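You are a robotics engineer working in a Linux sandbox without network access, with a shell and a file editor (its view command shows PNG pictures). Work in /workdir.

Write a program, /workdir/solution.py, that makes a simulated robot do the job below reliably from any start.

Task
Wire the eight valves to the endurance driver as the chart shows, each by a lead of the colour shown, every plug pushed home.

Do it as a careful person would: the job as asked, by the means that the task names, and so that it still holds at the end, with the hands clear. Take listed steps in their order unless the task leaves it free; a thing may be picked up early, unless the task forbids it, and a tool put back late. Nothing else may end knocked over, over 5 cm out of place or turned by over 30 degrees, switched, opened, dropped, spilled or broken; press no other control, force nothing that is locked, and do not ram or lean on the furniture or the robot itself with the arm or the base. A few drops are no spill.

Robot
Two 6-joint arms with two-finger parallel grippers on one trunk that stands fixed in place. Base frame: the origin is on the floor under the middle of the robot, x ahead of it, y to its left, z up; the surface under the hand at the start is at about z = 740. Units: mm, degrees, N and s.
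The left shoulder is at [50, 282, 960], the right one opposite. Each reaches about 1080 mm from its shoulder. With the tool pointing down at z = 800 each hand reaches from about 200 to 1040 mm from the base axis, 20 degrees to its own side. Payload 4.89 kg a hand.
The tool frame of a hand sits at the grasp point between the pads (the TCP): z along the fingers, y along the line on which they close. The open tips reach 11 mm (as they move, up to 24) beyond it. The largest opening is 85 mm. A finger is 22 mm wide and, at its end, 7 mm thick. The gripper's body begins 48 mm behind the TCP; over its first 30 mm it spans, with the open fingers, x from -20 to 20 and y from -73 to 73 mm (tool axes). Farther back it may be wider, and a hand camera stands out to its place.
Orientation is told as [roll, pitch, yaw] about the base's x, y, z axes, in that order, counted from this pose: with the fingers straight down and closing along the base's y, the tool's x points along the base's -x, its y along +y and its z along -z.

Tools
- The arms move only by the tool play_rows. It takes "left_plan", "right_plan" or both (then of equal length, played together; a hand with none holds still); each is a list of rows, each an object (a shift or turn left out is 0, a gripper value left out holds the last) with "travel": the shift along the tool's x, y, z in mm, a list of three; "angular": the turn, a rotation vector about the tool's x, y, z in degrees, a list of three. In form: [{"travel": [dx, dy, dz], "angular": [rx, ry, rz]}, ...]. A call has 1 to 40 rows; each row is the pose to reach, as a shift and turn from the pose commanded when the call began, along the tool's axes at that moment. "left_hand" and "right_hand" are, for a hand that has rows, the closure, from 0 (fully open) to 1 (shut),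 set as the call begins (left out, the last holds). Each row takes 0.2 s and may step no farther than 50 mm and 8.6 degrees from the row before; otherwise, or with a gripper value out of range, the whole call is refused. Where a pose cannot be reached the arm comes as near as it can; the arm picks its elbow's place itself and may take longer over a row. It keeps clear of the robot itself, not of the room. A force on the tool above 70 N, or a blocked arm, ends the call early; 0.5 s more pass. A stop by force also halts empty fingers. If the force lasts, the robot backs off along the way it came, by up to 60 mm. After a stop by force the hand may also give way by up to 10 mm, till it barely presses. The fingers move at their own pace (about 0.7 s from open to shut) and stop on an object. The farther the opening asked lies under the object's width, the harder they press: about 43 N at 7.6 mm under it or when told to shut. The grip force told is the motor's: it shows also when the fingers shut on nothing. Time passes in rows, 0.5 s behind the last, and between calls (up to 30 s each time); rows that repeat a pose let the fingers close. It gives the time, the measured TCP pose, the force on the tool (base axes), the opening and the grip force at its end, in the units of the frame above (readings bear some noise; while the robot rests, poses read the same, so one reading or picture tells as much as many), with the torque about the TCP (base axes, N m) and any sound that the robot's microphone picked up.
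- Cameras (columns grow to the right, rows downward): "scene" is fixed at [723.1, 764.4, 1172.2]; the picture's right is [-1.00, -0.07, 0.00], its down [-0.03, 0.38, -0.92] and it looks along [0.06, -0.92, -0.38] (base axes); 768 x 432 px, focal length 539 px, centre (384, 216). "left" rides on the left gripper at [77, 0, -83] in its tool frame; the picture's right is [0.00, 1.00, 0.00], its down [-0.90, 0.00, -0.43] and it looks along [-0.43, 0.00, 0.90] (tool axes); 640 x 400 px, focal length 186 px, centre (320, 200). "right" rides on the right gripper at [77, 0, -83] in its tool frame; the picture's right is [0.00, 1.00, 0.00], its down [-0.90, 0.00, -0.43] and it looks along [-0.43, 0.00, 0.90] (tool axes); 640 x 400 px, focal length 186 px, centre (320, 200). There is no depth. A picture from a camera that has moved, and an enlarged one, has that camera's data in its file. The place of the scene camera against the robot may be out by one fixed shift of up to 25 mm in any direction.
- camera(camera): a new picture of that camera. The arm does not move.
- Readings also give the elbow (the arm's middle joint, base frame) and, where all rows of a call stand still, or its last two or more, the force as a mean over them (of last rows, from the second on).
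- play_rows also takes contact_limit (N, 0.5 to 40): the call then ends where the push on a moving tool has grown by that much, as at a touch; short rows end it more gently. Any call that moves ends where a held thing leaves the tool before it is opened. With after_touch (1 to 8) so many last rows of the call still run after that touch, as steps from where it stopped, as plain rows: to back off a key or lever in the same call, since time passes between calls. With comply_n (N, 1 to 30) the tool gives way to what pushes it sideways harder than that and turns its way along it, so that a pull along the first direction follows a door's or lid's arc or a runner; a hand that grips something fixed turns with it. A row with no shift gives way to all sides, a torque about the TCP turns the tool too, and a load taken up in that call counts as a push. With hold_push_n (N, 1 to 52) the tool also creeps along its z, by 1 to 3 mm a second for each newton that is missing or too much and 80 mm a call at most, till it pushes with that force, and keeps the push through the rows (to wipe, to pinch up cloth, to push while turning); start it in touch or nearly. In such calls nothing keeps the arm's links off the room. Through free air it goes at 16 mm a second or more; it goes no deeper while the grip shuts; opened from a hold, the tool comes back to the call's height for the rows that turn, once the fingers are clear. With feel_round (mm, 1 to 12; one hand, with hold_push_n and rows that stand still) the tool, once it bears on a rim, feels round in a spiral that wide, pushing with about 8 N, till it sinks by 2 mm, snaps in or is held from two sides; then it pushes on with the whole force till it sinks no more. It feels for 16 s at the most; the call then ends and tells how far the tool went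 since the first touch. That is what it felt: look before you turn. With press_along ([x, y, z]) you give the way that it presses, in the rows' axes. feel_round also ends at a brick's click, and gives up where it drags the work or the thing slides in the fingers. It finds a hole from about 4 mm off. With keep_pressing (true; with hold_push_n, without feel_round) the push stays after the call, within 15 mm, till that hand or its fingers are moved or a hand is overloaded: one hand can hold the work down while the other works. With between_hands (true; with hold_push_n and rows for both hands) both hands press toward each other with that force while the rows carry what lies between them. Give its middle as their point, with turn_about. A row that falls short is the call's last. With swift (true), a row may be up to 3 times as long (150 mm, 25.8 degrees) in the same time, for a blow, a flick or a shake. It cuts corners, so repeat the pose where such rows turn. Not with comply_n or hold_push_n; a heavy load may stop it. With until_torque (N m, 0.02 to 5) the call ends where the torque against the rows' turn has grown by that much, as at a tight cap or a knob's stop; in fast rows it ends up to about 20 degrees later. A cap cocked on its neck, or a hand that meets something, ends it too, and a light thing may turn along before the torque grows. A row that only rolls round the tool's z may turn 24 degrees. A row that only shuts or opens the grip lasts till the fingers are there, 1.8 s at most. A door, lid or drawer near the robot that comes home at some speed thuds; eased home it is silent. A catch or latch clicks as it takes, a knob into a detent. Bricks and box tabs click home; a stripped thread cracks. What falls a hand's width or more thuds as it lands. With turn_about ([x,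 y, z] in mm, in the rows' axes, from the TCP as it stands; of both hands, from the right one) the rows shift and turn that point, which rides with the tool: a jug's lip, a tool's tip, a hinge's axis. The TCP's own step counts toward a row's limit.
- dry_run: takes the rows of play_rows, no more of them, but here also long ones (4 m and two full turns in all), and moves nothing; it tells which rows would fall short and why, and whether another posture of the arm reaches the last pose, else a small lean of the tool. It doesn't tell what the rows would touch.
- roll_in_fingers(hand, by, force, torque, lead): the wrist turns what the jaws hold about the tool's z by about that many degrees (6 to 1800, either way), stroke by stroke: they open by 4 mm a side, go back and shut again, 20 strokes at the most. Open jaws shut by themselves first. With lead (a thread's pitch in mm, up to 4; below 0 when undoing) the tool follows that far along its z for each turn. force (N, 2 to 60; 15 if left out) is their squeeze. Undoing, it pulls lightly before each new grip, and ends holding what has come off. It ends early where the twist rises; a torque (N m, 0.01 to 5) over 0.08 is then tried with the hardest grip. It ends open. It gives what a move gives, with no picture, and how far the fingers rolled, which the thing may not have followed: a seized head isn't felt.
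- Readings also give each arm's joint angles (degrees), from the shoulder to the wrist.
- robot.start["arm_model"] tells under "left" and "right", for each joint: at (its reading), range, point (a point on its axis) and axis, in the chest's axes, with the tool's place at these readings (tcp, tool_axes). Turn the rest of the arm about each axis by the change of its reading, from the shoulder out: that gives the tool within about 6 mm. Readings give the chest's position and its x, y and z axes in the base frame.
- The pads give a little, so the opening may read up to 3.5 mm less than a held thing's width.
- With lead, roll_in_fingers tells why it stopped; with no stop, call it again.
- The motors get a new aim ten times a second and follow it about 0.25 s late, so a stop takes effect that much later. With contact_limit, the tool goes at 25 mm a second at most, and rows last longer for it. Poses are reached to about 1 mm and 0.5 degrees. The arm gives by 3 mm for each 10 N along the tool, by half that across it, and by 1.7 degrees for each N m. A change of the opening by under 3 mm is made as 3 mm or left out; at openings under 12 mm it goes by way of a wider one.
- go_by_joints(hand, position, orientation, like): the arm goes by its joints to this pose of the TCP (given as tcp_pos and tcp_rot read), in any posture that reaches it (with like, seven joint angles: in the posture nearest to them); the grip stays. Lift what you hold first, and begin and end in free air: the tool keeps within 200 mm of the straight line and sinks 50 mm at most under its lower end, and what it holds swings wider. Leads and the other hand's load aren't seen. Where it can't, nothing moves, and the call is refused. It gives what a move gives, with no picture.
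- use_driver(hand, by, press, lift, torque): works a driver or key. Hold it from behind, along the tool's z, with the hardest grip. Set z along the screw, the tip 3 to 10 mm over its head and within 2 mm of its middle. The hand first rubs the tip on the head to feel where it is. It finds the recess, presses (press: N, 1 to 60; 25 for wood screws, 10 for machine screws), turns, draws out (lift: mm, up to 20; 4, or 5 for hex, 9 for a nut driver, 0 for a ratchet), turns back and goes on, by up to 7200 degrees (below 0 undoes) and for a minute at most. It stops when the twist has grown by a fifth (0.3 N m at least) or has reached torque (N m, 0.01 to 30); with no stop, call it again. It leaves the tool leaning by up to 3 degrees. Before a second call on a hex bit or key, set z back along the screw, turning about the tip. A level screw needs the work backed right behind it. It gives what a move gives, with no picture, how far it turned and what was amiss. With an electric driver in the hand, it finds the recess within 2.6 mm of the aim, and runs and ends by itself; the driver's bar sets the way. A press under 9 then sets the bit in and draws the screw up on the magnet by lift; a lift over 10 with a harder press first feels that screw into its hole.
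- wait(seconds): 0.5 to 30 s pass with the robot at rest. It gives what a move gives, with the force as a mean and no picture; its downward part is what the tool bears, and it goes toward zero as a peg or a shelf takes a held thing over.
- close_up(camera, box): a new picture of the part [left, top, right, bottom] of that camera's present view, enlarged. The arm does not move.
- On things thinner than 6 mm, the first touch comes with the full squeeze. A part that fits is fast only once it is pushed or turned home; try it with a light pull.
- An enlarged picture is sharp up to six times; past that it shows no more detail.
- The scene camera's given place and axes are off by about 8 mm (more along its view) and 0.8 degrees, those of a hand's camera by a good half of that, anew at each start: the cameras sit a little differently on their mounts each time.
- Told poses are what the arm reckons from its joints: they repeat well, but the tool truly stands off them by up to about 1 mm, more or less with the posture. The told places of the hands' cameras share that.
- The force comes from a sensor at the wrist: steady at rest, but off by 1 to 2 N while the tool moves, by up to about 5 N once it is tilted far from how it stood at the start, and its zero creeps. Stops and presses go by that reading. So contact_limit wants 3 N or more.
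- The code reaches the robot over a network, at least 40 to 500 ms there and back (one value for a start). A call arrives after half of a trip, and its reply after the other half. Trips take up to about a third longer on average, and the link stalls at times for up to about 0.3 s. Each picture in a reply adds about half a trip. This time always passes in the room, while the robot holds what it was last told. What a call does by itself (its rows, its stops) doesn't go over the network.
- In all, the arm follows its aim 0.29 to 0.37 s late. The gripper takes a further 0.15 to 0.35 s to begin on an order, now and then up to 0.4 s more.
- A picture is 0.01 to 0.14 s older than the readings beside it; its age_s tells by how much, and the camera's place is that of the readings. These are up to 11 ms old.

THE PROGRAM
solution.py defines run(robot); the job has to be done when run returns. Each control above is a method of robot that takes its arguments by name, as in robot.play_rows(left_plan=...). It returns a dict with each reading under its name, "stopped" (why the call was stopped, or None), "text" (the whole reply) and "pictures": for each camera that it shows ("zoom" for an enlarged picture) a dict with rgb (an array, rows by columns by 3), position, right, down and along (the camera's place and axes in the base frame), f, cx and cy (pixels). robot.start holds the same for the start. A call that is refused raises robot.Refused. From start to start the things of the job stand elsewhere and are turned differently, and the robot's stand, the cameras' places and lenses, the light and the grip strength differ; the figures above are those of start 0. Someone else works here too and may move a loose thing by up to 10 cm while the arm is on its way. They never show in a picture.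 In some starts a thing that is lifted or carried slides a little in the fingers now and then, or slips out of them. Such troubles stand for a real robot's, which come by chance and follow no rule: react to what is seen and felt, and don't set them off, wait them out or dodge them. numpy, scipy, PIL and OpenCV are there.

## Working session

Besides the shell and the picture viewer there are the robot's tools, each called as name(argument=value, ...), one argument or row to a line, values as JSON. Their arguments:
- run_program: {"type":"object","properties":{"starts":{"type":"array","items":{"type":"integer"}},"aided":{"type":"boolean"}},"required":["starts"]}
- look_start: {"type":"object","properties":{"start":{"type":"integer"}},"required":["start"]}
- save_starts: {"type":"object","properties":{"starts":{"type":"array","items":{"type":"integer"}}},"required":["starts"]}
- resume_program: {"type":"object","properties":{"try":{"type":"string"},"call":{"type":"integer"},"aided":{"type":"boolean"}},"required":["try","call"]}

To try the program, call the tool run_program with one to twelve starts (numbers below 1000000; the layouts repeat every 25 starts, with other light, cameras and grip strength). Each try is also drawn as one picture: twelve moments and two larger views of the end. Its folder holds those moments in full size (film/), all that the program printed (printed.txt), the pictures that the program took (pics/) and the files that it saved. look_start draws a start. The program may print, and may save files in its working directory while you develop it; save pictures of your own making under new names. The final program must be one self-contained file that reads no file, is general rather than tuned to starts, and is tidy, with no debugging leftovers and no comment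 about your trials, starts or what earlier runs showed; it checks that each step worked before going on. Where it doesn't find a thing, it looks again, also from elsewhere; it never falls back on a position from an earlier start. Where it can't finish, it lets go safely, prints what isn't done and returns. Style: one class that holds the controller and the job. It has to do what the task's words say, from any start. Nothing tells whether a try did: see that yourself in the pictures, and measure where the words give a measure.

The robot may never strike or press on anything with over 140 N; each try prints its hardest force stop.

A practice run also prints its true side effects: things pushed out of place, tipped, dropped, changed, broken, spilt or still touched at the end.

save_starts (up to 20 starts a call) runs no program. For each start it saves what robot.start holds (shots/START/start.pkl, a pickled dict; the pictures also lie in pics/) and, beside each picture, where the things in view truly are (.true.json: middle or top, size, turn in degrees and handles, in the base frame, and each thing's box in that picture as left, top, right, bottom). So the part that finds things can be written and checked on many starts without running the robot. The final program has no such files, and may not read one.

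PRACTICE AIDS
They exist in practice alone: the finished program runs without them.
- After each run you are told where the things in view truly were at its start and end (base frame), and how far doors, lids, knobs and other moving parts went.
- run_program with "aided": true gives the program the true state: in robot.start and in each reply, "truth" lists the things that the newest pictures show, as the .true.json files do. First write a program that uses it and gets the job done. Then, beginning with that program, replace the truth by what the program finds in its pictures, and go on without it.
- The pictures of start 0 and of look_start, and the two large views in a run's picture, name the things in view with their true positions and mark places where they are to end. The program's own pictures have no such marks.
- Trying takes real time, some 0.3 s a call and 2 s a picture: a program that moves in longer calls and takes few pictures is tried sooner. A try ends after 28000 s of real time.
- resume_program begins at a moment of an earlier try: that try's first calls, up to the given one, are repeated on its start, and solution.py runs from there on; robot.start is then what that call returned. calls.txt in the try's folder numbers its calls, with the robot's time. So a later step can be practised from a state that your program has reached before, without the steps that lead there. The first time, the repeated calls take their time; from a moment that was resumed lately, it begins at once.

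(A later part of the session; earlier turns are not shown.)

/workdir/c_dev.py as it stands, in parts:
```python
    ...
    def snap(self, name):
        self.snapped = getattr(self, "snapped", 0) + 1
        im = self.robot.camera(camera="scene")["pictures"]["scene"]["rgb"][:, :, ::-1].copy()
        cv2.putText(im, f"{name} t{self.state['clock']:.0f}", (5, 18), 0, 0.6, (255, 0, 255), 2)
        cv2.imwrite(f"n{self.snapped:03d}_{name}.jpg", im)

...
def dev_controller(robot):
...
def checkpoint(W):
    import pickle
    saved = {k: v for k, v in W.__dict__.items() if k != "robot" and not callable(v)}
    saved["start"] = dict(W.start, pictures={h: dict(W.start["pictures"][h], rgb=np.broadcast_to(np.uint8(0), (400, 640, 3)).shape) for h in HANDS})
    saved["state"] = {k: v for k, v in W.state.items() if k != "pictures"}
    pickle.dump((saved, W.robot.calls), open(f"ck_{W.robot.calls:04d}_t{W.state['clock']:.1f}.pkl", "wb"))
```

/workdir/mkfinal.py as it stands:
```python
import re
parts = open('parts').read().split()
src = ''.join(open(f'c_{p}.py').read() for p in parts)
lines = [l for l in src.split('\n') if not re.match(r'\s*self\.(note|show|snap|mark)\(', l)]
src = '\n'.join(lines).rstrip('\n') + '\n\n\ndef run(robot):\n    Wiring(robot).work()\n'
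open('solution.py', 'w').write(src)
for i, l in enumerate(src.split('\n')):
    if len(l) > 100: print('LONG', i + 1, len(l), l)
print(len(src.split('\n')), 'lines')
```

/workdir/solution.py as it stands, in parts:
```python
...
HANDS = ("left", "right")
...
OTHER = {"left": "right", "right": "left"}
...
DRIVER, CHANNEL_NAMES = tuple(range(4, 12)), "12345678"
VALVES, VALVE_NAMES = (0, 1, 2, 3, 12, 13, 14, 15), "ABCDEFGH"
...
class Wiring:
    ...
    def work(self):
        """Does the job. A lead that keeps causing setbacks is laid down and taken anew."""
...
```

```bash
cd /workdir && grep "left:\|right:" runs/021_start915/log.txt | cut -c1-200; grep "\] push \(8\|9\|10\|11\|12\|13\|14\|15\) \|held right" runs/021_start915/log.txt | grep -v " 1\.[0-9]: off" | cut -c1-150 | head -70
```

```text
[23 c18 s0] left: 47/48 30 [ 9 12  9  9  8] [709.24 -88.25 741.    -0.07   0.06   0.11   0.6   -0.     0.     0.    -1.82   5.24  -0.5   -0.06  -0.09  -0.17]
[23 c18 s0] right: 50/52 32 [ 9 12 11  8 10] [709.72 -89.45 740.36  -0.03  -0.     0.    -0.    -0.04  -0.29   0.37  -1.77  -1.91  -5.57  -0.01  -0.31  -0.4 ]
[103 c59 s0] held right blue [ 5.18  0.11 15.19] [-0.82 -0.01 -0.57] tip [30.33  0.36 32.8 ] s0.91 f0.99 width 14.8
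[108 c62 s0] held right blue [ 5.08  0.11 15.28] [-0.82 -0.01 -0.58] tip [30.12  0.32 33.04] s0.00 f0.97 width 14.8
[138 c75 s0] held right blue [ 4.99  0.11 15.44] [-0.82 -0.   -0.57] tip [30.12  0.14 33.08] s0.00 f0.99 width 14.8
[229 c123 s0] held right blue [ 6.01  0.1  14.83] [-0.82 -0.   -0.58] tip [31.11  0.13 32.51] s1.00 f0.96 width 14.8
[234 c126 s0] held right blue [ 5.95  0.16 14.83] [-0.81 -0.   -0.58] tip [30.88  0.19 32.75] s0.92 f0.96 width 14.8
[244 c129 s0] held right blue [ 6.21  0.08 14.51] [-0.82  0.   -0.58] tip [31.24 -0.03 32.29] s0.90 f0.99 width 14.0
[250 c131 s0] push 14 0 0 3.0: off [0.51 0.04 5.82] F [-0.4 -0.1  6. ] False
[252 c132 s0] push 14 0 0 -7.0: off [ 0.41  0.24 -0.28] F [ 1.  -0.3 14.4] True
[271 c141 s0] push 11 0 0 3.0: off [-0.38 -0.4  10.78] F [-0.8  1.6 12.8] False
[277 c145 s0] push 11 -1.5 0 3.0: off [-2.14 -0.09 10.76] F [-1.1  1.6 13.1] False
[284 c149 s0] push 11 1.5 0 3.0: off [1.42 0.23 5.93] F [1.1 2.9 6.2] False
[286 c150 s0] push 11 1.5 0 -7.0: off [ 1.32  0.03 -0.27] F [ 0.8  2.9 13. ] True
[353 c184 s0] held right blue [ 5.61  0.08 14.4 ] [-0.81  0.   -0.58] tip [30.62  0.02 32.21] s0.88 f0.99 width 14.4
[384 c202 s0] held right blue [ 5.61  0.07 14.38] [-0.81  0.   -0.58] tip [30.57 -0.05 32.25] s0.90 f0.97 width 14.4
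[393 c205 s0] held right blue [ 5.48  0.04 14.59] [-0.82  0.   -0.58] tip [30.56  0.   32.3 ] s0.85 f1.00 width 14.4
[399 c207 s0] push 13 0 0 3.0: off [0.24 0.06 5.9 ] F [-1.2  0.9  7.2] False
[401 c208 s0] push 13 0 0 -7.0: off [0.34 0.06 0.  ] F [-2.   0.5 15. ] True
[420 c217 s0] push 8 0 0 3.0: off [-1.02 -0.33 10.69] F [-0.8  1.6 12.5] False
[427 c221 s0] push 8 -1.5 0 3.0: off [-2.26 -0.63 10.79] F [-1.   1.2 12.4] False
[434 c225 s0] push 8 1.5 0 3.0: off [0.4  0.1  6.33] F [-2.5  1.5  5.4] False
[436 c226 s0] push 8 1.5 0 -7.0: off [ 0.7   0.1  -0.37] F [-3.   2.2 11.6] True
[530 c275 s0] held right yellow [ 4.9   0.1  15.91] [-0.82  0.   -0.57] tip [30.08  0.05 33.48] s0.00 f0.86 width 14.8
[535 c278 s0] held right yellow [ 4.77  0.09 16.17] [-0.82 -0.   -0.57] tip [30.02  0.14 33.64] s0.98 f0.99 width 14.8
[544 c281 s0] held right yellow [ 4.75  0.11 16.23] [-0.83 -0.   -0.56] tip [30.12  0.13 33.52] s0.00 f1.00 width 14.8
[550 c283 s0] push 12 0 0 3.0: off [ 0.05 -0.01  6.22] F [-1.3 -0.5  6.3] False
[551 c284 s0] push 12 0 0 -7.0: off [ 0.05 -0.01 -0.08] F [-2.9  0.4 14.8] True
[570 c293 s0] push 9 0 0 3.0: off [ 0.19 -0.03  7.48] F [1.6 2.3 6.1] False
[572 c294 s0] push 9 0 0 -7.0: off [-0.01  0.17  2.68] F [ 0.4  4.5 16. ] False
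[574 c295 s0] push 9 0 0 -11.0: off [-0.21  0.17  2.28] F [-0.1  4.5 22.3] False
[581 c299 s0] push 9 -1.5 0 3.0: off [-2.23 -0.48 10.78] F [-0.9  1.7 13.4] False
[588 c303 s0] push 9 1.5 0 3.0: off [ 0.42 -0.06  7.53] F [-0.7  1.2  7.2] False
[590 c304 s0] push 9 1.5 0 -7.0: off [ 0.52 -0.26  2.63] F [-1.8  2.2 17.7] False
[592 c305 s0] push 9 1.5 0 -11.0: off [ 0.52 -0.06  1.93] F [-2.3  2.9 23.2] False
[604 c311 s0] push 9 0 0 3.0: off [-0.21  0.17  6.42] F [0.2 3.6 6.6] False
[606 c312 s0] push 9 0 0 -7.0: off [-0.31  0.07 -0.08] F [ 0.   4.5 12. ] True
[686 c350 s0] held right yellow [ 5.73  0.05 14.91] [-0.81  0.01 -0.59] tip [30.56 -0.22 32.96] s0.94 f0.99 width 14.4
[716 c368 s0] held right yellow [ 5.99  0.08 14.64] [-0.81  0.   -0.59] tip [30.86  0.07 32.65] s0.00 f0.97 width 14.0
[745 c381 s0] held right yellow [ 5.97  0.1  14.68] [-0.81  0.   -0.58] tip [30.87  0.08 32.63] s0.00 f1.00 width 14.0
[834 c429 s0] held right yellow [ 5.4   0.1  16.05] [-0.82  0.01 -0.57] tip [30.58 -0.15 33.61] s0.97 f0.99 width 14.8
[838 c432 s0] held right yellow [ 5.35  0.12 16.1 ] [-0.82  0.   -0.58] tip [30.46 -0.02 33.76] s0.00 f0.96 width 14.8
[868 c445 s0] held right yellow [ 5.34  0.09 16.12] [-0.82  0.   -0.57] tip [30.52  0.08 33.68] s0.00 f0.99 width 14.8
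[956 c493 s0] held right blue [ 5.38  0.09 15.36] [-0.82  0.   -0.57] tip [30.64 -0.   32.8 ] s0.99 f0.99 width 14.8
[961 c496 s0] held right blue [ 5.35  0.1  15.31] [-0.82  0.   -0.58] tip [30.47  0.08 32.97] s0.92 f0.96 width 14.8
[991 c509 s0] held right blue [ 5.33  0.1  15.41] [-0.82  0.   -0.57] tip [30.62  0.05 32.82] s0.83 f0.99 width 14.8
[1078 c550 s0] held right yellow [ 5.33  0.05 15.02] [-0.81  0.01 -0.58] tip [30.27 -0.22 32.93] s0.00 f0.92 width 14.4
[1108 c568 s0] held right yellow [ 5.41 -0.02 14.97] [-0.81 -0.   -0.59] tip [30.26  0.03 32.99] s0.99 f0.96 width 14.4
[1118 c571 s0] held right yellow [ 5.38 -0.02 15.02] [-0.81 -0.   -0.58] tip [30.3   0.1  32.94] s0.92 f1.00 width 14.4
[1124 c573 s0] push 15 0 0 3.0: off [0.56 0.28 6.16] F [0.9 2.5 7.3] False
[1126 c574 s0] push 15 0 0 -7.0: off [0.36 0.48 0.16] F [-0.3  0.6 16.8] True
[1145 c583 s0] push 10 0 0 3.0: off [-1.15 -0.34 11.44] F [-0.8  1.6 13.4] False
[1152 c587 s0] push 10 -1.5 0 3.0: off [-2.31 -0.89 11.16] F [-0.8  1.4 13.1] False
[1159 c591 s0] push 10 1.5 0 3.0: off [ 1.28 -0.1   6.55] F [1.1 3.2 6.3] False
[1161 c592 s0] push 10 1.5 0 -7.0: off [ 1.08 -0.    0.25] F [ 1.4  3.3 12.7] True
```

```bash
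cd /workdir && cat > c_exp2.py <<'EOF'


def run(robot):
    W = dev_controller(robot)
    seed = int(abs(robot.start["left_tcp_pos"][0]) * 10) % 8
    kinds = ["top", "inner_late", "lift", "outer_over", "swap", "inner_mid", "carry", "inner_over"]
    done = set()

    def due(kind):
        k = len(W.wired)
        if k not in done and kinds[(k + seed) % 8] == kind:
            done.add(k)
            W.note(f"FAULT {kind} lead {k}")
            return True

    def slip(hand):
        W.robot.play_rows(**{hand + "_plan": [{}] * 6, hand + "_hand": 0.55})
        W.state = W.robot.play_rows(**{hand + "_plan": [{}] * 4, hand + "_hand": 1.0})
        W.snap("fault")

    catch, push, note, hang_from, plug_in = W.catch, W.push, W.note, W.hang_from, W.plug_in

    def catch2(hand):
        if W.held[OTHER[hand]]["ready"] and due("swap") or due("top"):
            slip(OTHER[hand])
        catch(hand)

    def hang2(hand):
        if len(W.held) == 1 and due("lift"):
            slip(hand)
        hang_from(hand)

    def plug2(hand, socket):
        if socket in VALVES and due("carry"):
            slip(HANDS[seed % 2])
        plug_in(hand, socket)

    def push2(hand, socket, *a):
        if socket in VALVES and due("outer_over"):
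            slip(hand)
        if socket in DRIVER and due("inner_over"):
            slip(hand)
        return push(hand, socket, *a)

    def note2(text):
        note(text)
        if text.startswith("push") and text.endswith("True") and len(W.held) == 2 and due("inner_mid"):
            slip(HANDS[int(text.split()[1]) < 8])
        if text.startswith("STEP") and len(W.held) == 1 and W.links[0][1] in W.plugged and due("inner_late"):
            slip(list(W.held)[0])

    W.catch, W.push, W.note, W.hang_from, W.plug_in = catch2, push2, note2, hang2, plug2
    W.mark = lambda: checkpoint(W)
    W.work()
EOF
cat > mkmid.py <<'EOF'
import re,sys
parts = open('parts').read().split()
src = ''.join(open(f'c_{p}.py').read() for p in parts)
src = '\n'.join(l for l in src.split('\n') if not re.match(r'\s*self\.(show\(|snap\("(lifted|carry|done))', l))
src += open('c_dev.py').read() + open(f'c_{sys.argv[1]}.py').read()
open('solution.py', 'w').write(src)
EOF
python mkfinal.py && cp solution.py final_v7.py && python mkmid.py exp2 && python -c "import solution"
```

```text
1294 lines
```

run_program(
  starts=[218,2016,2002,2007,2010,2023],
  aided=true,
)

```text
start 218: the program ran to its end; ended at 1682 s after 987 calls; force stops 0; side effects: none; picture: runs/022_start218/film.png
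truly, at the start (base frame, mm): yellow test lead middle [997.0, 303.0, 743.0]; yellow plug middle [896.0, 344.0, 747.0], turned -99.0 degrees; yellow plug middle [889.0, 296.0, 747.0], turned -99.0 degrees; blue test lead middle [916.0, 230.0, 744.0]; blue plug middle [818.0, 280.0, 747.0], turned -103.0 degrees; blue plug middle [811.0, 233.0, 747.0], turned -105.0 degrees; blue test lead middle [937.0, 52.0, 743.0]; blue plug middle [831.0, 68.0, 747.0], turned -86.0 degrees; blue plug middle [835.0, 20.0, 747.0], turned -86.0 degrees; yellow test lead middle [952.0, 168.0, 745.0]; yellow plug middle [846.0, 177.0, 747.0], turned -80.0 degrees; yellow plug middle [849.0, 130.0, 747.0], turned -85.0 degrees; blue test lead middle [957.0, -123.0, 743.0]; blue plug middle [851.0, -106.0, 747.0], turned -86.0 degrees; blue plug middle [854.0, -154.0, 747.0], turned -86.0 degrees; yellow test lead middle [958.0, -24.0, 743.0]
truly, at the end (base frame, mm): yellow test lead middle [744.0, -195.0, 865.0]; yellow plug middle [710.0, -314.0, 821.0], turned 133.0 degrees; yellow plug middle [710.0, -70.0, 807.0], turned 50.0 degrees; blue test lead middle [750.0, -189.0, 830.0]; blue plug middle [710.0, -102.0, 807.0], turned 152.0 degrees; blue plug middle [710.0, -268.0, 821.0], turned 1.0 degrees; blue test lead middle [755.0, -110.0, 831.0]; blue plug middle [710.0, -6.0, 807.0], turned 179.0 degrees; blue plug middle [709.0, -223.0, 821.0], turned 17.0 degrees; yellow test lead middle [744.0, 137.0, 828.0]; yellow plug middle [710.0, 242.0, 821.0], turned 158.0 degrees; yellow plug middle [710.0, 27.0, 807.0], turned 19.0 degrees; blue test lead middle [741.0, 214.0, 843.0]; blue plug middle [710.0, 334.0, 821.0], turned -123.0 degrees; blue plug middle [710.0, 90.0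, 807.0], turned 66.0 degrees; yellow test lead middle [747.0, 206.0, 827.0]
Setback: the lead slipped out of the fingers
Setback: the lead slipped out of the fingers
Setback: the lead slipped out of the fingers
Setback: the lead slipped out of the fingers
Setback: the lead slipped out of the fingers
Setback: the lead slipped out of the fingers
Setback: the hanging plug is not in sight
Setback: a finger landed on something
Setback: the lead slipped out of the fingers
Setback: a finger landed on something
Setback: the arm was stopped on its way: stopped in row 4 (right hand): the arm was blocked (forearm on something outside); the commanded pose is now the measured one
Setback: the hanging plug is not in sight
Setback: the hanging plug is not in sight
Setback: the hanging plug is not in sight
Setback: the hanging plug is not in sight
Setback: the hanging plug is not in sight
Setback: the lead slipped out of the fingers
All eight valves are wired.

start 2016: the program ran to its end; ended at 1751 s after 1026 calls; force stops 4, the hardest at 87 N; side effects: none; picture: runs/022_start2016/film.png
truly, at the start (base frame, mm): yellow test lead middle [984.0, 421.0, 743.0]; yellow plug middle [881.0, 456.0, 747.0], turned -96.0 degrees; yellow plug middle [876.0, 408.0, 747.0], turned -96.0 degrees; blue test lead middle [996.0, 279.0, 744.0]; blue plug middle [903.0, 291.0, 747.0], turned -105.0 degrees; blue plug middle [891.0, 245.0, 747.0], turned -105.0 degrees; blue test lead middle [897.0, 132.0, 743.0]; blue plug middle [797.0, 172.0, 747.0], turned -98.0 degrees; blue plug middle [790.0, 124.0, 747.0], turned -98.0 degrees; yellow test lead middle [926.0, 254.0, 743.0]; yellow plug middle [823.0, 290.0, 747.0], turned -93.0 degrees; yellow plug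 middle [820.0, 242.0, 747.0], turned -93.0 degrees; blue test lead middle [937.0, -57.0, 743.0]; blue plug middle [854.0, -7.0, 747.0], turned -124.0 degrees; blue plug middle [827.0, -47.0, 747.0], turned -124.0 degrees; yellow test lead middle [925.0, 52.0, 743.0]
truly, at the end (base frame, mm): yellow test lead middle [728.0, 237.0, 868.0]; yellow plug middle [710.0, 127.0, 807.0], turned -165.0 degrees; yellow plug middle [710.0, 342.0, 821.0], turned -141.0 degrees; blue test lead middle [745.0, -11.0, 838.0]; blue plug middle [710.0, 94.0, 807.0], turned 165.0 degrees; blue plug middle [710.0, -122.0, 821.0], turned 1.0 degrees; blue test lead middle [754.0, 223.0, 824.0]; blue plug middle [710.0, 296.0, 821.0], turned 168.0 degrees; blue plug middle [710.0, 157.0, 807.0], turned -27.0 degrees; yellow test lead middle [745.0, -9.0, 816.0]; yellow plug middle [710.0, 63.0, 807.0], turned 144.0 degrees; yellow plug middle [710.0, -76.0, 821.0], turned -5.0 degrees; blue test lead middle [744.0, -82.0, 842.0]; blue plug middle [710.0, -2.0, 807.0], turned 94.0 degrees; blue plug middle [710.0, -168.0, 821.0], turned -2.0 degrees; yellow test lead middle [758.0, 308.0, 838.0]
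Setback: the lead slipped out of the fingers
Setback: the lead slipped out of the fingers
Setback: the lead slipped out of the fingers
Setback: the lead slipped out of the fingers
Setback: the plug sits badly in the fingers
Setback: the lead slipped out of the fingers
Setback: the arm was stopped on its way: stopped in row 14 (right hand): the force on the tool passed its limit at 84 N (the readings are from after the stop); the commanded pose is now the measured one
Setback: the arm was stopped on its way: stopped in row 8 (right hand): the force on the tool passed its limit at 87 N (the readings are from after the stop); the commanded pose is now the measured one
Setback: the arm was stopped on its way: stopped in row 8 (right hand): the force on the tool passed its limit at 83 N (the readings are from after the stop); the commanded pose is now the measured one
Setback: the lead slipped out of the fingers
Setback: the arm does not reach its goal
Setback: the plug sits badly in the fingers
Setback: the lead slipped out of the fingers
All eight valves are wired.

start 2002: the program ran to its end; ended at 1643 s after 975 calls; force stops 0; side effects: none; picture: runs/022_start2002/film.png
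truly, at the start (base frame, mm): yellow test lead middle [970.0, 273.0, 743.0]; yellow plug middle [862.0, 260.0, 747.0], turned -70.0 degrees; yellow plug middle [879.0, 215.0, 747.0], turned -70.0 degrees; blue test lead middle [959.0, 193.0, 743.0]; blue plug middle [859.0, 154.0, 747.0], turned -56.0 degrees; blue plug middle [886.0, 114.0, 747.0], turned -56.0 degrees; blue test lead middle [898.0, -66.0, 743.0]; blue plug middle [799.0, -24.0, 747.0], turned -100.0 degrees; blue plug middle [791.0, -71.0, 747.0], turned -100.0 degrees; yellow test lead middle [960.0, 98.0, 743.0]; yellow plug middle [861.0, 55.0, 747.0], turned -54.0 degrees; yellow plug middle [889.0, 16.0, 747.0], turned -54.0 degrees; blue test lead middle [992.0, -224.0, 745.0]; blue plug middle [895.0, -197.0, 747.0], turned -91.0 degrees; blue plug middle [894.0, -245.0, 747.0], turned -90.0 degrees; yellow test lead middle [972.0, -152.0, 743.0]
truly, at the end (base frame, mm): yellow test lead middle [745.0, -206.0, 818.0]; yellow plug middle [710.0, -137.0, 807.0], turned 125.0 degrees; yellow plug middle [710.0, -276.0, 821.0], turned -10.0 degrees; blue test lead middle [752.0, -290.0, 831.0]; blue plug middle [710.0, -202.0, 807.0], turned 159.0 degrees; blue plug middle [710.0, -368.0, 821.0], turned 10.0 degrees; blue test lead middle [750.0, 106.0, 833.0]; blue plug middle [710.0, 234.0, 821.0], turned 180.0 degrees; blue plug middle [710.0, -10.0, 807.0], turned -29.0 degrees; yellow test lead middle [735.0, -292.0, 846.0]; yellow plug middle [710.0, -170.0, 807.0], turned 120.0 degrees; yellow plug middle [710.0, -414.0, 821.0], turned 7.0 degrees; blue test lead middle [687.0, -214.0, 821.0]; blue plug middle [710.0, -106.0, 807.0], turned 85.0 degrees; blue plug middle [710.0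, -322.0, 821.0], turned 104.0 degrees; yellow test lead middle [748.0, 110.0, 820.0]
Setback: the lead slipped out of the fingers
Setback: the lead slipped out of the fingers
Setback: the lead slipped out of the fingers
Setback: the lead slipped out of the fingers
Setback: the lead slipped out of the fingers
Setback: the lead slipped out of the fingers
Setback: the plug sits badly in the fingers
Setback: the lead slipped out of the fingers
Setback: the lead slipped out of the fingers
Setback: the hanging plug is not in sight
All eight valves are wired.

start 2007: the program ran to its end; ended at 1454 s after 854 calls; force stops 0; side effects: none; picture: runs/022_start2007/film.png
truly, at the start (base frame, mm): yellow test lead middle [995.0, 356.0, 744.0]; yellow plug middle [900.0, 410.0, 747.0], turned -111.0 degrees; yellow plug middle [891.0, 371.0, 747.0], turned -110.0 degrees; blue test lead middle [965.0, 336.0, 745.0]; blue plug middle [866.0, 336.0, 748.0], turned 82.0 degrees; blue plug middle [865.0, 298.0, 747.0], turned 114.0 degrees; blue test lead middle [942.0, 107.0, 743.0]; blue plug middle [836.0, 129.0, 747.0], turned -89.0 degrees; blue plug middle [837.0, 81.0, 747.0], turned -89.0 degrees; yellow test lead middle [911.0, 176.0, 743.0]; yellow plug middle [815.0, 225.0, 747.0], turned -104.0 degrees; yellow plug middle [803.0, 178.0, 747.0], turned -104.0 degrees; blue test lead middle [947.0, -88.0, 759.0]; blue plug middle [840.0, -77.0, 747.0], turned 62.0 degrees; blue plug middle [851.0, -115.0, 747.0], turned 139.0 degrees; yellow test lead middle [946.0, -34.0, 743.0]
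truly, at the end (base frame, mm): yellow test lead middle [739.0, -61.0, 810.0]; yellow plug middle [710.0, 13.0, 807.0], turned 118.0 degrees; yellow plug middle [710.0, -126.0, 821.0], turned 1.0 degrees; blue test lead middle [744.0, 262.0, 857.0]; blue plug middle [710.0, 140.0, 807.0], turned 105.0 degrees; blue plug middle [710.0, 384.0, 821.0], turned 66.0 degrees; blue test lead middle [743.0, -141.0, 814.0]; blue plug middle [710.0, -53.0, 807.0], turned 138.0 degrees; blue plug middle [710.0, -218.0, 821.0], turned 2.0 degrees; yellow test lead middle [754.0, 255.0, 836.0]; yellow plug middle [710.0, 338.0, 821.0], turned 159.0 degrees; yellow plug middle [710.0, 173.0, 807.0], turned 19.0 degrees; blue test lead middle [731.0, -65.0, 831.0]; blue plug middle [710.0, 43.0, 807.0], turned 86.0 degrees; blue plug middle [710.0, -172.0, 821.0], turned 88.0 degrees; yellow test lead middle [673.0, 185.0, 848.0]
Setback: the lead slipped out of the fingers
Setback: the lead slipped out of the fingers
Setback: the lead slipped out of the fingers
Setback: the lead slipped out of the fingers
Setback: the lead slipped out of the fingers
Setback: the arm was stopped on its way: stopped in row 17 (right hand): the arm was blocked (forearm on something outside); the commanded pose is now the measured one
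Setback: the arm was stopped on its way: stopped in row 3 (right hand): the arm was blocked; the commanded pose is now the measured one
Setback: the lead slipped out of the fingers
Setback: the lead slipped out of the fingers
Setback: the lead slipped out of the fingers
All eight valves are wired.

start 2010: the program ran to its end; ended at 1845 s after 914 calls; force stops 0; side effects: none; picture: runs/022_start2010/film.png
truly, at the start (base frame, mm): yellow test lead middle [985.0, 404.0, 743.0]; yellow plug middle [878.0, 424.0, 747.0], turned -88.0 degrees; yellow plug middle [880.0, 376.0, 747.0], turned -88.0 degrees; blue test lead middle [950.0, 240.0, 744.0]; blue plug middle [871.0, 316.0, 747.0], turned -124.0 degrees; blue plug middle [852.0, 278.0, 747.0], turned -125.0 degrees; blue test lead middle [931.0, 111.0, 743.0]; blue plug middle [827.0, 138.0, 747.0], turned -92.0 degrees; blue plug middle [826.0, 91.0, 747.0], turned -92.0 degrees; yellow test lead middle [921.0, 233.0, 746.0]; yellow plug middle [822.0, 242.0, 748.0], turned 76.0 degrees; yellow plug middle [822.0, 197.0, 747.0], turned 116.0 degrees; blue test lead middle [976.0, -108.0, 743.0]; blue plug middle [881.0, -56.0, 747.0], turned -105.0 degrees; blue plug middle [869.0, -102.0, 747.0], turned -105.0 degrees; yellow test lead middle [910.0, -27.0, 743.0]
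truly, at the end (base frame, mm): yellow test lead middle [745.0, -63.0, 814.0]; yellow plug middle [710.0, 13.0, 807.0], turned 134.0 degrees; yellow plug middle [710.0, -126.0, 821.0], turned -43.0 degrees; blue test lead middle [744.0, 262.0, 843.0]; blue plug middle [710.0, 384.0, 821.0], turned 178.0 degrees; blue plug middle [710.0, 140.0, 807.0], turned 10.0 degrees; blue test lead middle [752.0, -143.0, 827.0]; blue plug middle [710.0, -53.0, 807.0], turned 152.0 degrees; blue plug middle [710.0, -218.0, 821.0], turned -32.0 degrees; yellow test lead middle [743.0, 184.0, 836.0]; yellow plug middle [710.0, 76.0, 807.0], turned -165.0 degrees; yellow plug middle [710.0, 292.0, 821.0], turned -11.0 degrees; blue test lead middle [744.0, 177.0, 811.0]; blue plug middle [710.0, 246.0, 821.0], turned 178.0 degrees; blue plug middle [710.0, 107.0, 807.0], turned 52.0 degrees; yellow test lead middle [736.0, -145.0, 847.0]
Setback: the lead slipped out of the fingers
Setback: the lead slipped out of the fingers
Setback: the lead slipped out of the fingers
Setback: the lead slipped out of the fingers
Setback: the lead slipped out of the fingers
Setback: the lead slipped out of the fingers
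Setback: the plug does not go home
Setback: the lead slipped out of the fingers
Setback: the lead slipped out of the fingers
All eight valves are wired.

start 2023: the program ran to its end; ended at 1831 s after 1119 calls; force stops 1, the hardest at 70 N; side effects: none; picture: runs/022_start2023/film.png
truly, at the start (base frame, mm): yellow test lead middle [1000.0, 354.0, 743.0]; yellow plug middle [892.0, 366.0, 747.0], turned -84.0 degrees; yellow plug middle [898.0, 318.0, 747.0], turned -84.0 degrees; blue test lead middle [960.0, 216.0, 743.0]; blue plug middle [862.0, 261.0, 747.0], turned -101.0 degrees; blue plug middle [852.0, 214.0, 747.0], turned -102.0 degrees; blue test lead middle [898.0, 53.0, 743.0]; blue plug middle [792.0, 72.0, 747.0], turned -87.0 degrees; blue plug middle [794.0, 24.0, 747.0], turned -87.0 degrees; yellow test lead middle [955.0, 144.0, 760.0]; yellow plug middle [905.0, 162.0, 747.0], turned -105.0 degrees; yellow plug middle [893.0, 115.0, 747.0], turned -105.0 degrees; blue test lead middle [996.0, -151.0, 743.0]; blue plug middle [912.0, -83.0, 747.0], turned -116.0 degrees; blue plug middle [891.0, -126.0, 747.0], turned -116.0 degrees; yellow test lead middle [895.0, -45.0, 743.0]
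truly, at the end (base frame, mm): yellow test lead middle [698.0, -183.0, 882.0]; yellow plug middle [710.0, -314.0, 821.0], turned 90.0 degrees; yellow plug middle [710.0, -70.0, 807.0], turned 109.0 degrees; blue test lead middle [767.0, 127.0, 831.0]; blue plug middle [710.0, 196.0, 821.0], turned 114.0 degrees; blue plug middle [710.0, 58.0, 807.0], turned -30.0 degrees; blue test lead middle [694.0, 213.0, 844.0]; blue plug middle [710.0, 90.0, 807.0], turned 60.0 degrees; blue plug middle [710.0, 334.0, 821.0], turned -60.0 degrees; yellow test lead middle [735.0, -79.0, 836.0]; yellow plug middle [710.0, -38.0, 807.0], turned 104.0 degrees; yellow plug middle [710.0, -176.0, 821.0], turned -13.0 degrees; blue test lead middle [750.0, -114.0, 843.0]; blue plug middle [711.0, -7.0, 808.0], turned 167.0 degrees; blue plug middle [710.0, -221.0, 821.0], turned 15.0 degrees; yellow test lead middle [755.0, 208.0, 828.0]
Setback: the lead slipped out of the fingers
Setback: the lead slipped out of the fingers
Setback: the lead slipped out of the fingers
Setback: the lead slipped out of the fingers
Setback: the lead slipped out of the fingers
Setback: the lead slipped out of the fingers
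Setback: the hanging plug is not in sight
Setback: the lead slipped out of the fingers
Setback: the plug sits badly in the fingers
Setback: the lead is no longer there
Setback: the lead is no longer there
Setback: a finger landed on something
Setback: the lead slipped out of the fingers
Setback: a plug has come out
Setback: the lead has caught on something
Setback: a plug has come out
All eight valves are wired.
```

```bash
cd /workdir; grep -n -B7 -A2 "passed its limit" runs/022_start2016/log.txt | grep -v "\] hanging\|\] push" | cut -c1-270; ls runs/022_start2016/n*.jpg | tr '\n' ' ' | sed 's#runs/022_start2016/##g'
```

```text
410-[1210 c708 s0] held left blue [ 4.78  0.33 13.52] [-0.82 -0.01 -0.58] tip [29.85  0.55 31.24] s0.86 f0.99 width 14.8
411-[1210 c708 s0] STEP (5, 0, 'blue') held ['right', 'left'] ready ['left'] plugged [1, 2, 3, 4, 6, 7, 8, 9, 11, 12, 13, 14]
412:[1214 c709 s0] TROUBLE Trouble('the arm was stopped on its way: stopped in row 14 (right hand): the force on the tool passed its limit at 84 N (the readings are from after the stop); the commanded pose is now the measured one') [14.8, 2.9]
413-[1219 c713 s0] regroup [14.8, 2.9] ['right', 'left']
414-[1219 c713 s0] STEP (5, 0, 'blue') held ['right', 'left'] ready ['left'] plugged [1, 2, 3, 4, 6, 7, 8, 9, 11, 12, 13, 14]
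415:[1221 c714 s0] TROUBLE Trouble('the arm was stopped on its way: stopped in row 8 (right hand): the force on the tool passed its limit at 87 N (the readings are from after the stop); the commanded pose is now the measured one') [14.8, 2.9]
416-[1226 c718 s0] regroup [14.8, 2.9] ['right', 'left']
417-[1226 c718 s0] STEP (5, 0, 'blue') held ['right', 'left'] ready ['left'] plugged [1, 2, 3, 4, 6, 7, 8, 9, 11, 12, 13, 14]
418:[1228 c719 s0] TROUBLE Trouble('the arm was stopped on its way: stopped in row 8 (right hand): the force on the tool passed its limit at 83 N (the readings are from after the stop); the commanded pose is now the measured one') [14.8, 2.9]
419-[1231 c723 s0] regroup [14.8, 2.3] ['right', 'left']
420-[1231 c723 s0] STEP (5, 0, 'blue') held ['right', 'left'] ready ['left'] plugged [1, 2, 3, 4, 6, 7, 8, 9, 11, 12, 13, 14]
n001_fault.jpg n002_trouble.jpg n003_fault.jpg n004_trouble.jpg n005_unplugged.jpg n006_fault.jpg n007_trouble.jpg n008_fault.jpg n009_trouble.jpg n010_fault.jpg n011_trouble.jpg n012_fault.jpg n013_trouble.jpg n014_trouble.jpg n015_trouble.jpg n016_trouble.jpg n017_fault.jpg n018_trouble.jpg n019_trouble.jpg n020_trouble.jpg n021_fault.jpg n022_trouble.jpg n023_unplugged.jpg 
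```

```bash
cd /workdir && for s in 218 2007; do echo == $s; grep -n -B5 -A2 "was blocked" runs/022_start$s/log.txt | grep -v "\] hanging\|\] push" | cut -c1-270; ls runs/022_start$s/n*.jpg | tr '\n' ' ' | sed "s#runs/022_start$s/##g"; echo; done; grep -n "limit\|stop" runs/022_start2023/log.txt runs/022_start2023/calls.txt | cut -c1-250 | head; grep -n "stop" runs/022_start2016/calls.txt | head
```

```text
== 218
431-[1278 c749 s0] held left yellow [ 3.83  0.73 15.43] [-0.82 -0.01 -0.57] tip [29.14  1.16 32.81] s0.88 f0.91 width 14.7
432-[1278 c749 s0] STEP (10, 15, 'yellow') held ['right', 'left'] ready ['left'] plugged [1, 2, 3, 4, 6, 7, 8, 9, 11, 12, 13, 14]
433:[1287 c752 s0] TROUBLE Trouble('the arm was stopped on its way: stopped in row 4 (right hand): the arm was blocked (forearm on something outside); the commanded pose is now the measured one') [14.7, 69.9]
434-[1290 c755 s0] regroup [14.7, 69.9] ['left']
435-[1293 c756 s0] STEP (10, 15, 'yellow') held ['left'] ready ['left'] plugged [1, 2, 3, 4, 6, 7, 8, 9, 11, 12, 13, 14]
n001_fault.jpg n002_trouble.jpg n003_fault.jpg n004_trouble.jpg n005_fault.jpg n006_trouble.jpg n007_fault.jpg n008_trouble.jpg n009_fault.jpg n010_trouble.jpg n011_fault.jpg n012_trouble.jpg n013_unplugged.jpg n014_trouble.jpg n015_trouble.jpg n016_fault.jpg n017_trouble.jpg n018_trouble.jpg n019_trouble.jpg n020_trouble.jpg n021_trouble.jpg n022_trouble.jpg n023_trouble.jpg n024_trouble.jpg n025_fault.jpg n026_trouble.jpg n027_unplugged.jpg 
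== 2007
314-[934 c552 s0] held left yellow [ 4.38  1.2  18.02] [-0.83  0.   -0.56] tip [29.73  1.15 35.33] s0.81 f0.97 width 14.4
315-[934 c552 s0] STEP (7, 2, 'yellow') held ['right', 'left'] ready ['left'] plugged [1, 3, 4, 6, 8, 9, 11, 12, 13, 14]
316:[939 c553 s0] TROUBLE Trouble('the arm was stopped on its way: stopped in row 17 (right hand): the arm was blocked (forearm on something outside); the commanded pose is now the measured one') [14.4, 14.0]
317-[943 c557 s0] regroup [14.4, 14.0] ['right', 'left']
318-[943 c557 s0] STEP (7, 2, 'yellow') held ['right', 'left'] ready ['left'] plugged [1, 3, 4, 6, 8, 9, 11, 12, 13, 14]
319:[946 c559 s0] TROUBLE Trouble('the arm was stopped on its way: stopped in row 3 (right hand): the arm was blocked; the commanded pose is now the measured one') [14.4, 69.9]
320-[950 c562 s0] regroup [14.4, 69.9] ['left']
321-[953 c563 s0] STEP (7, 2, 'yellow') held ['left'] ready ['left'] plugged [1, 3, 4, 6, 8, 9, 11, 12, 13, 14]
n001_fault.jpg n002_trouble.jpg n003_fault.jpg n004_trouble.jpg n005_unplugged.jpg n006_fault.jpg n007_trouble.jpg n008_fault.jpg n009_trouble.jpg n010_unplugged.jpg n011_fault.jpg n012_trouble.jpg n013_trouble.jpg n014_trouble.jpg n015_fault.jpg n016_trouble.jpg n017_fault.jpg n018_trouble.jpg n019_fault.jpg n020_trouble.jpg 
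runs/022_start2023/log.txt:479:[1306 c814 s0] down [ 0.51 -0.16 11.5 ] stopped in row 4 (right hand): the force on the tool changed by as much as was asked; the commanded pose now lies on the row's line, as far along as the tool got
```

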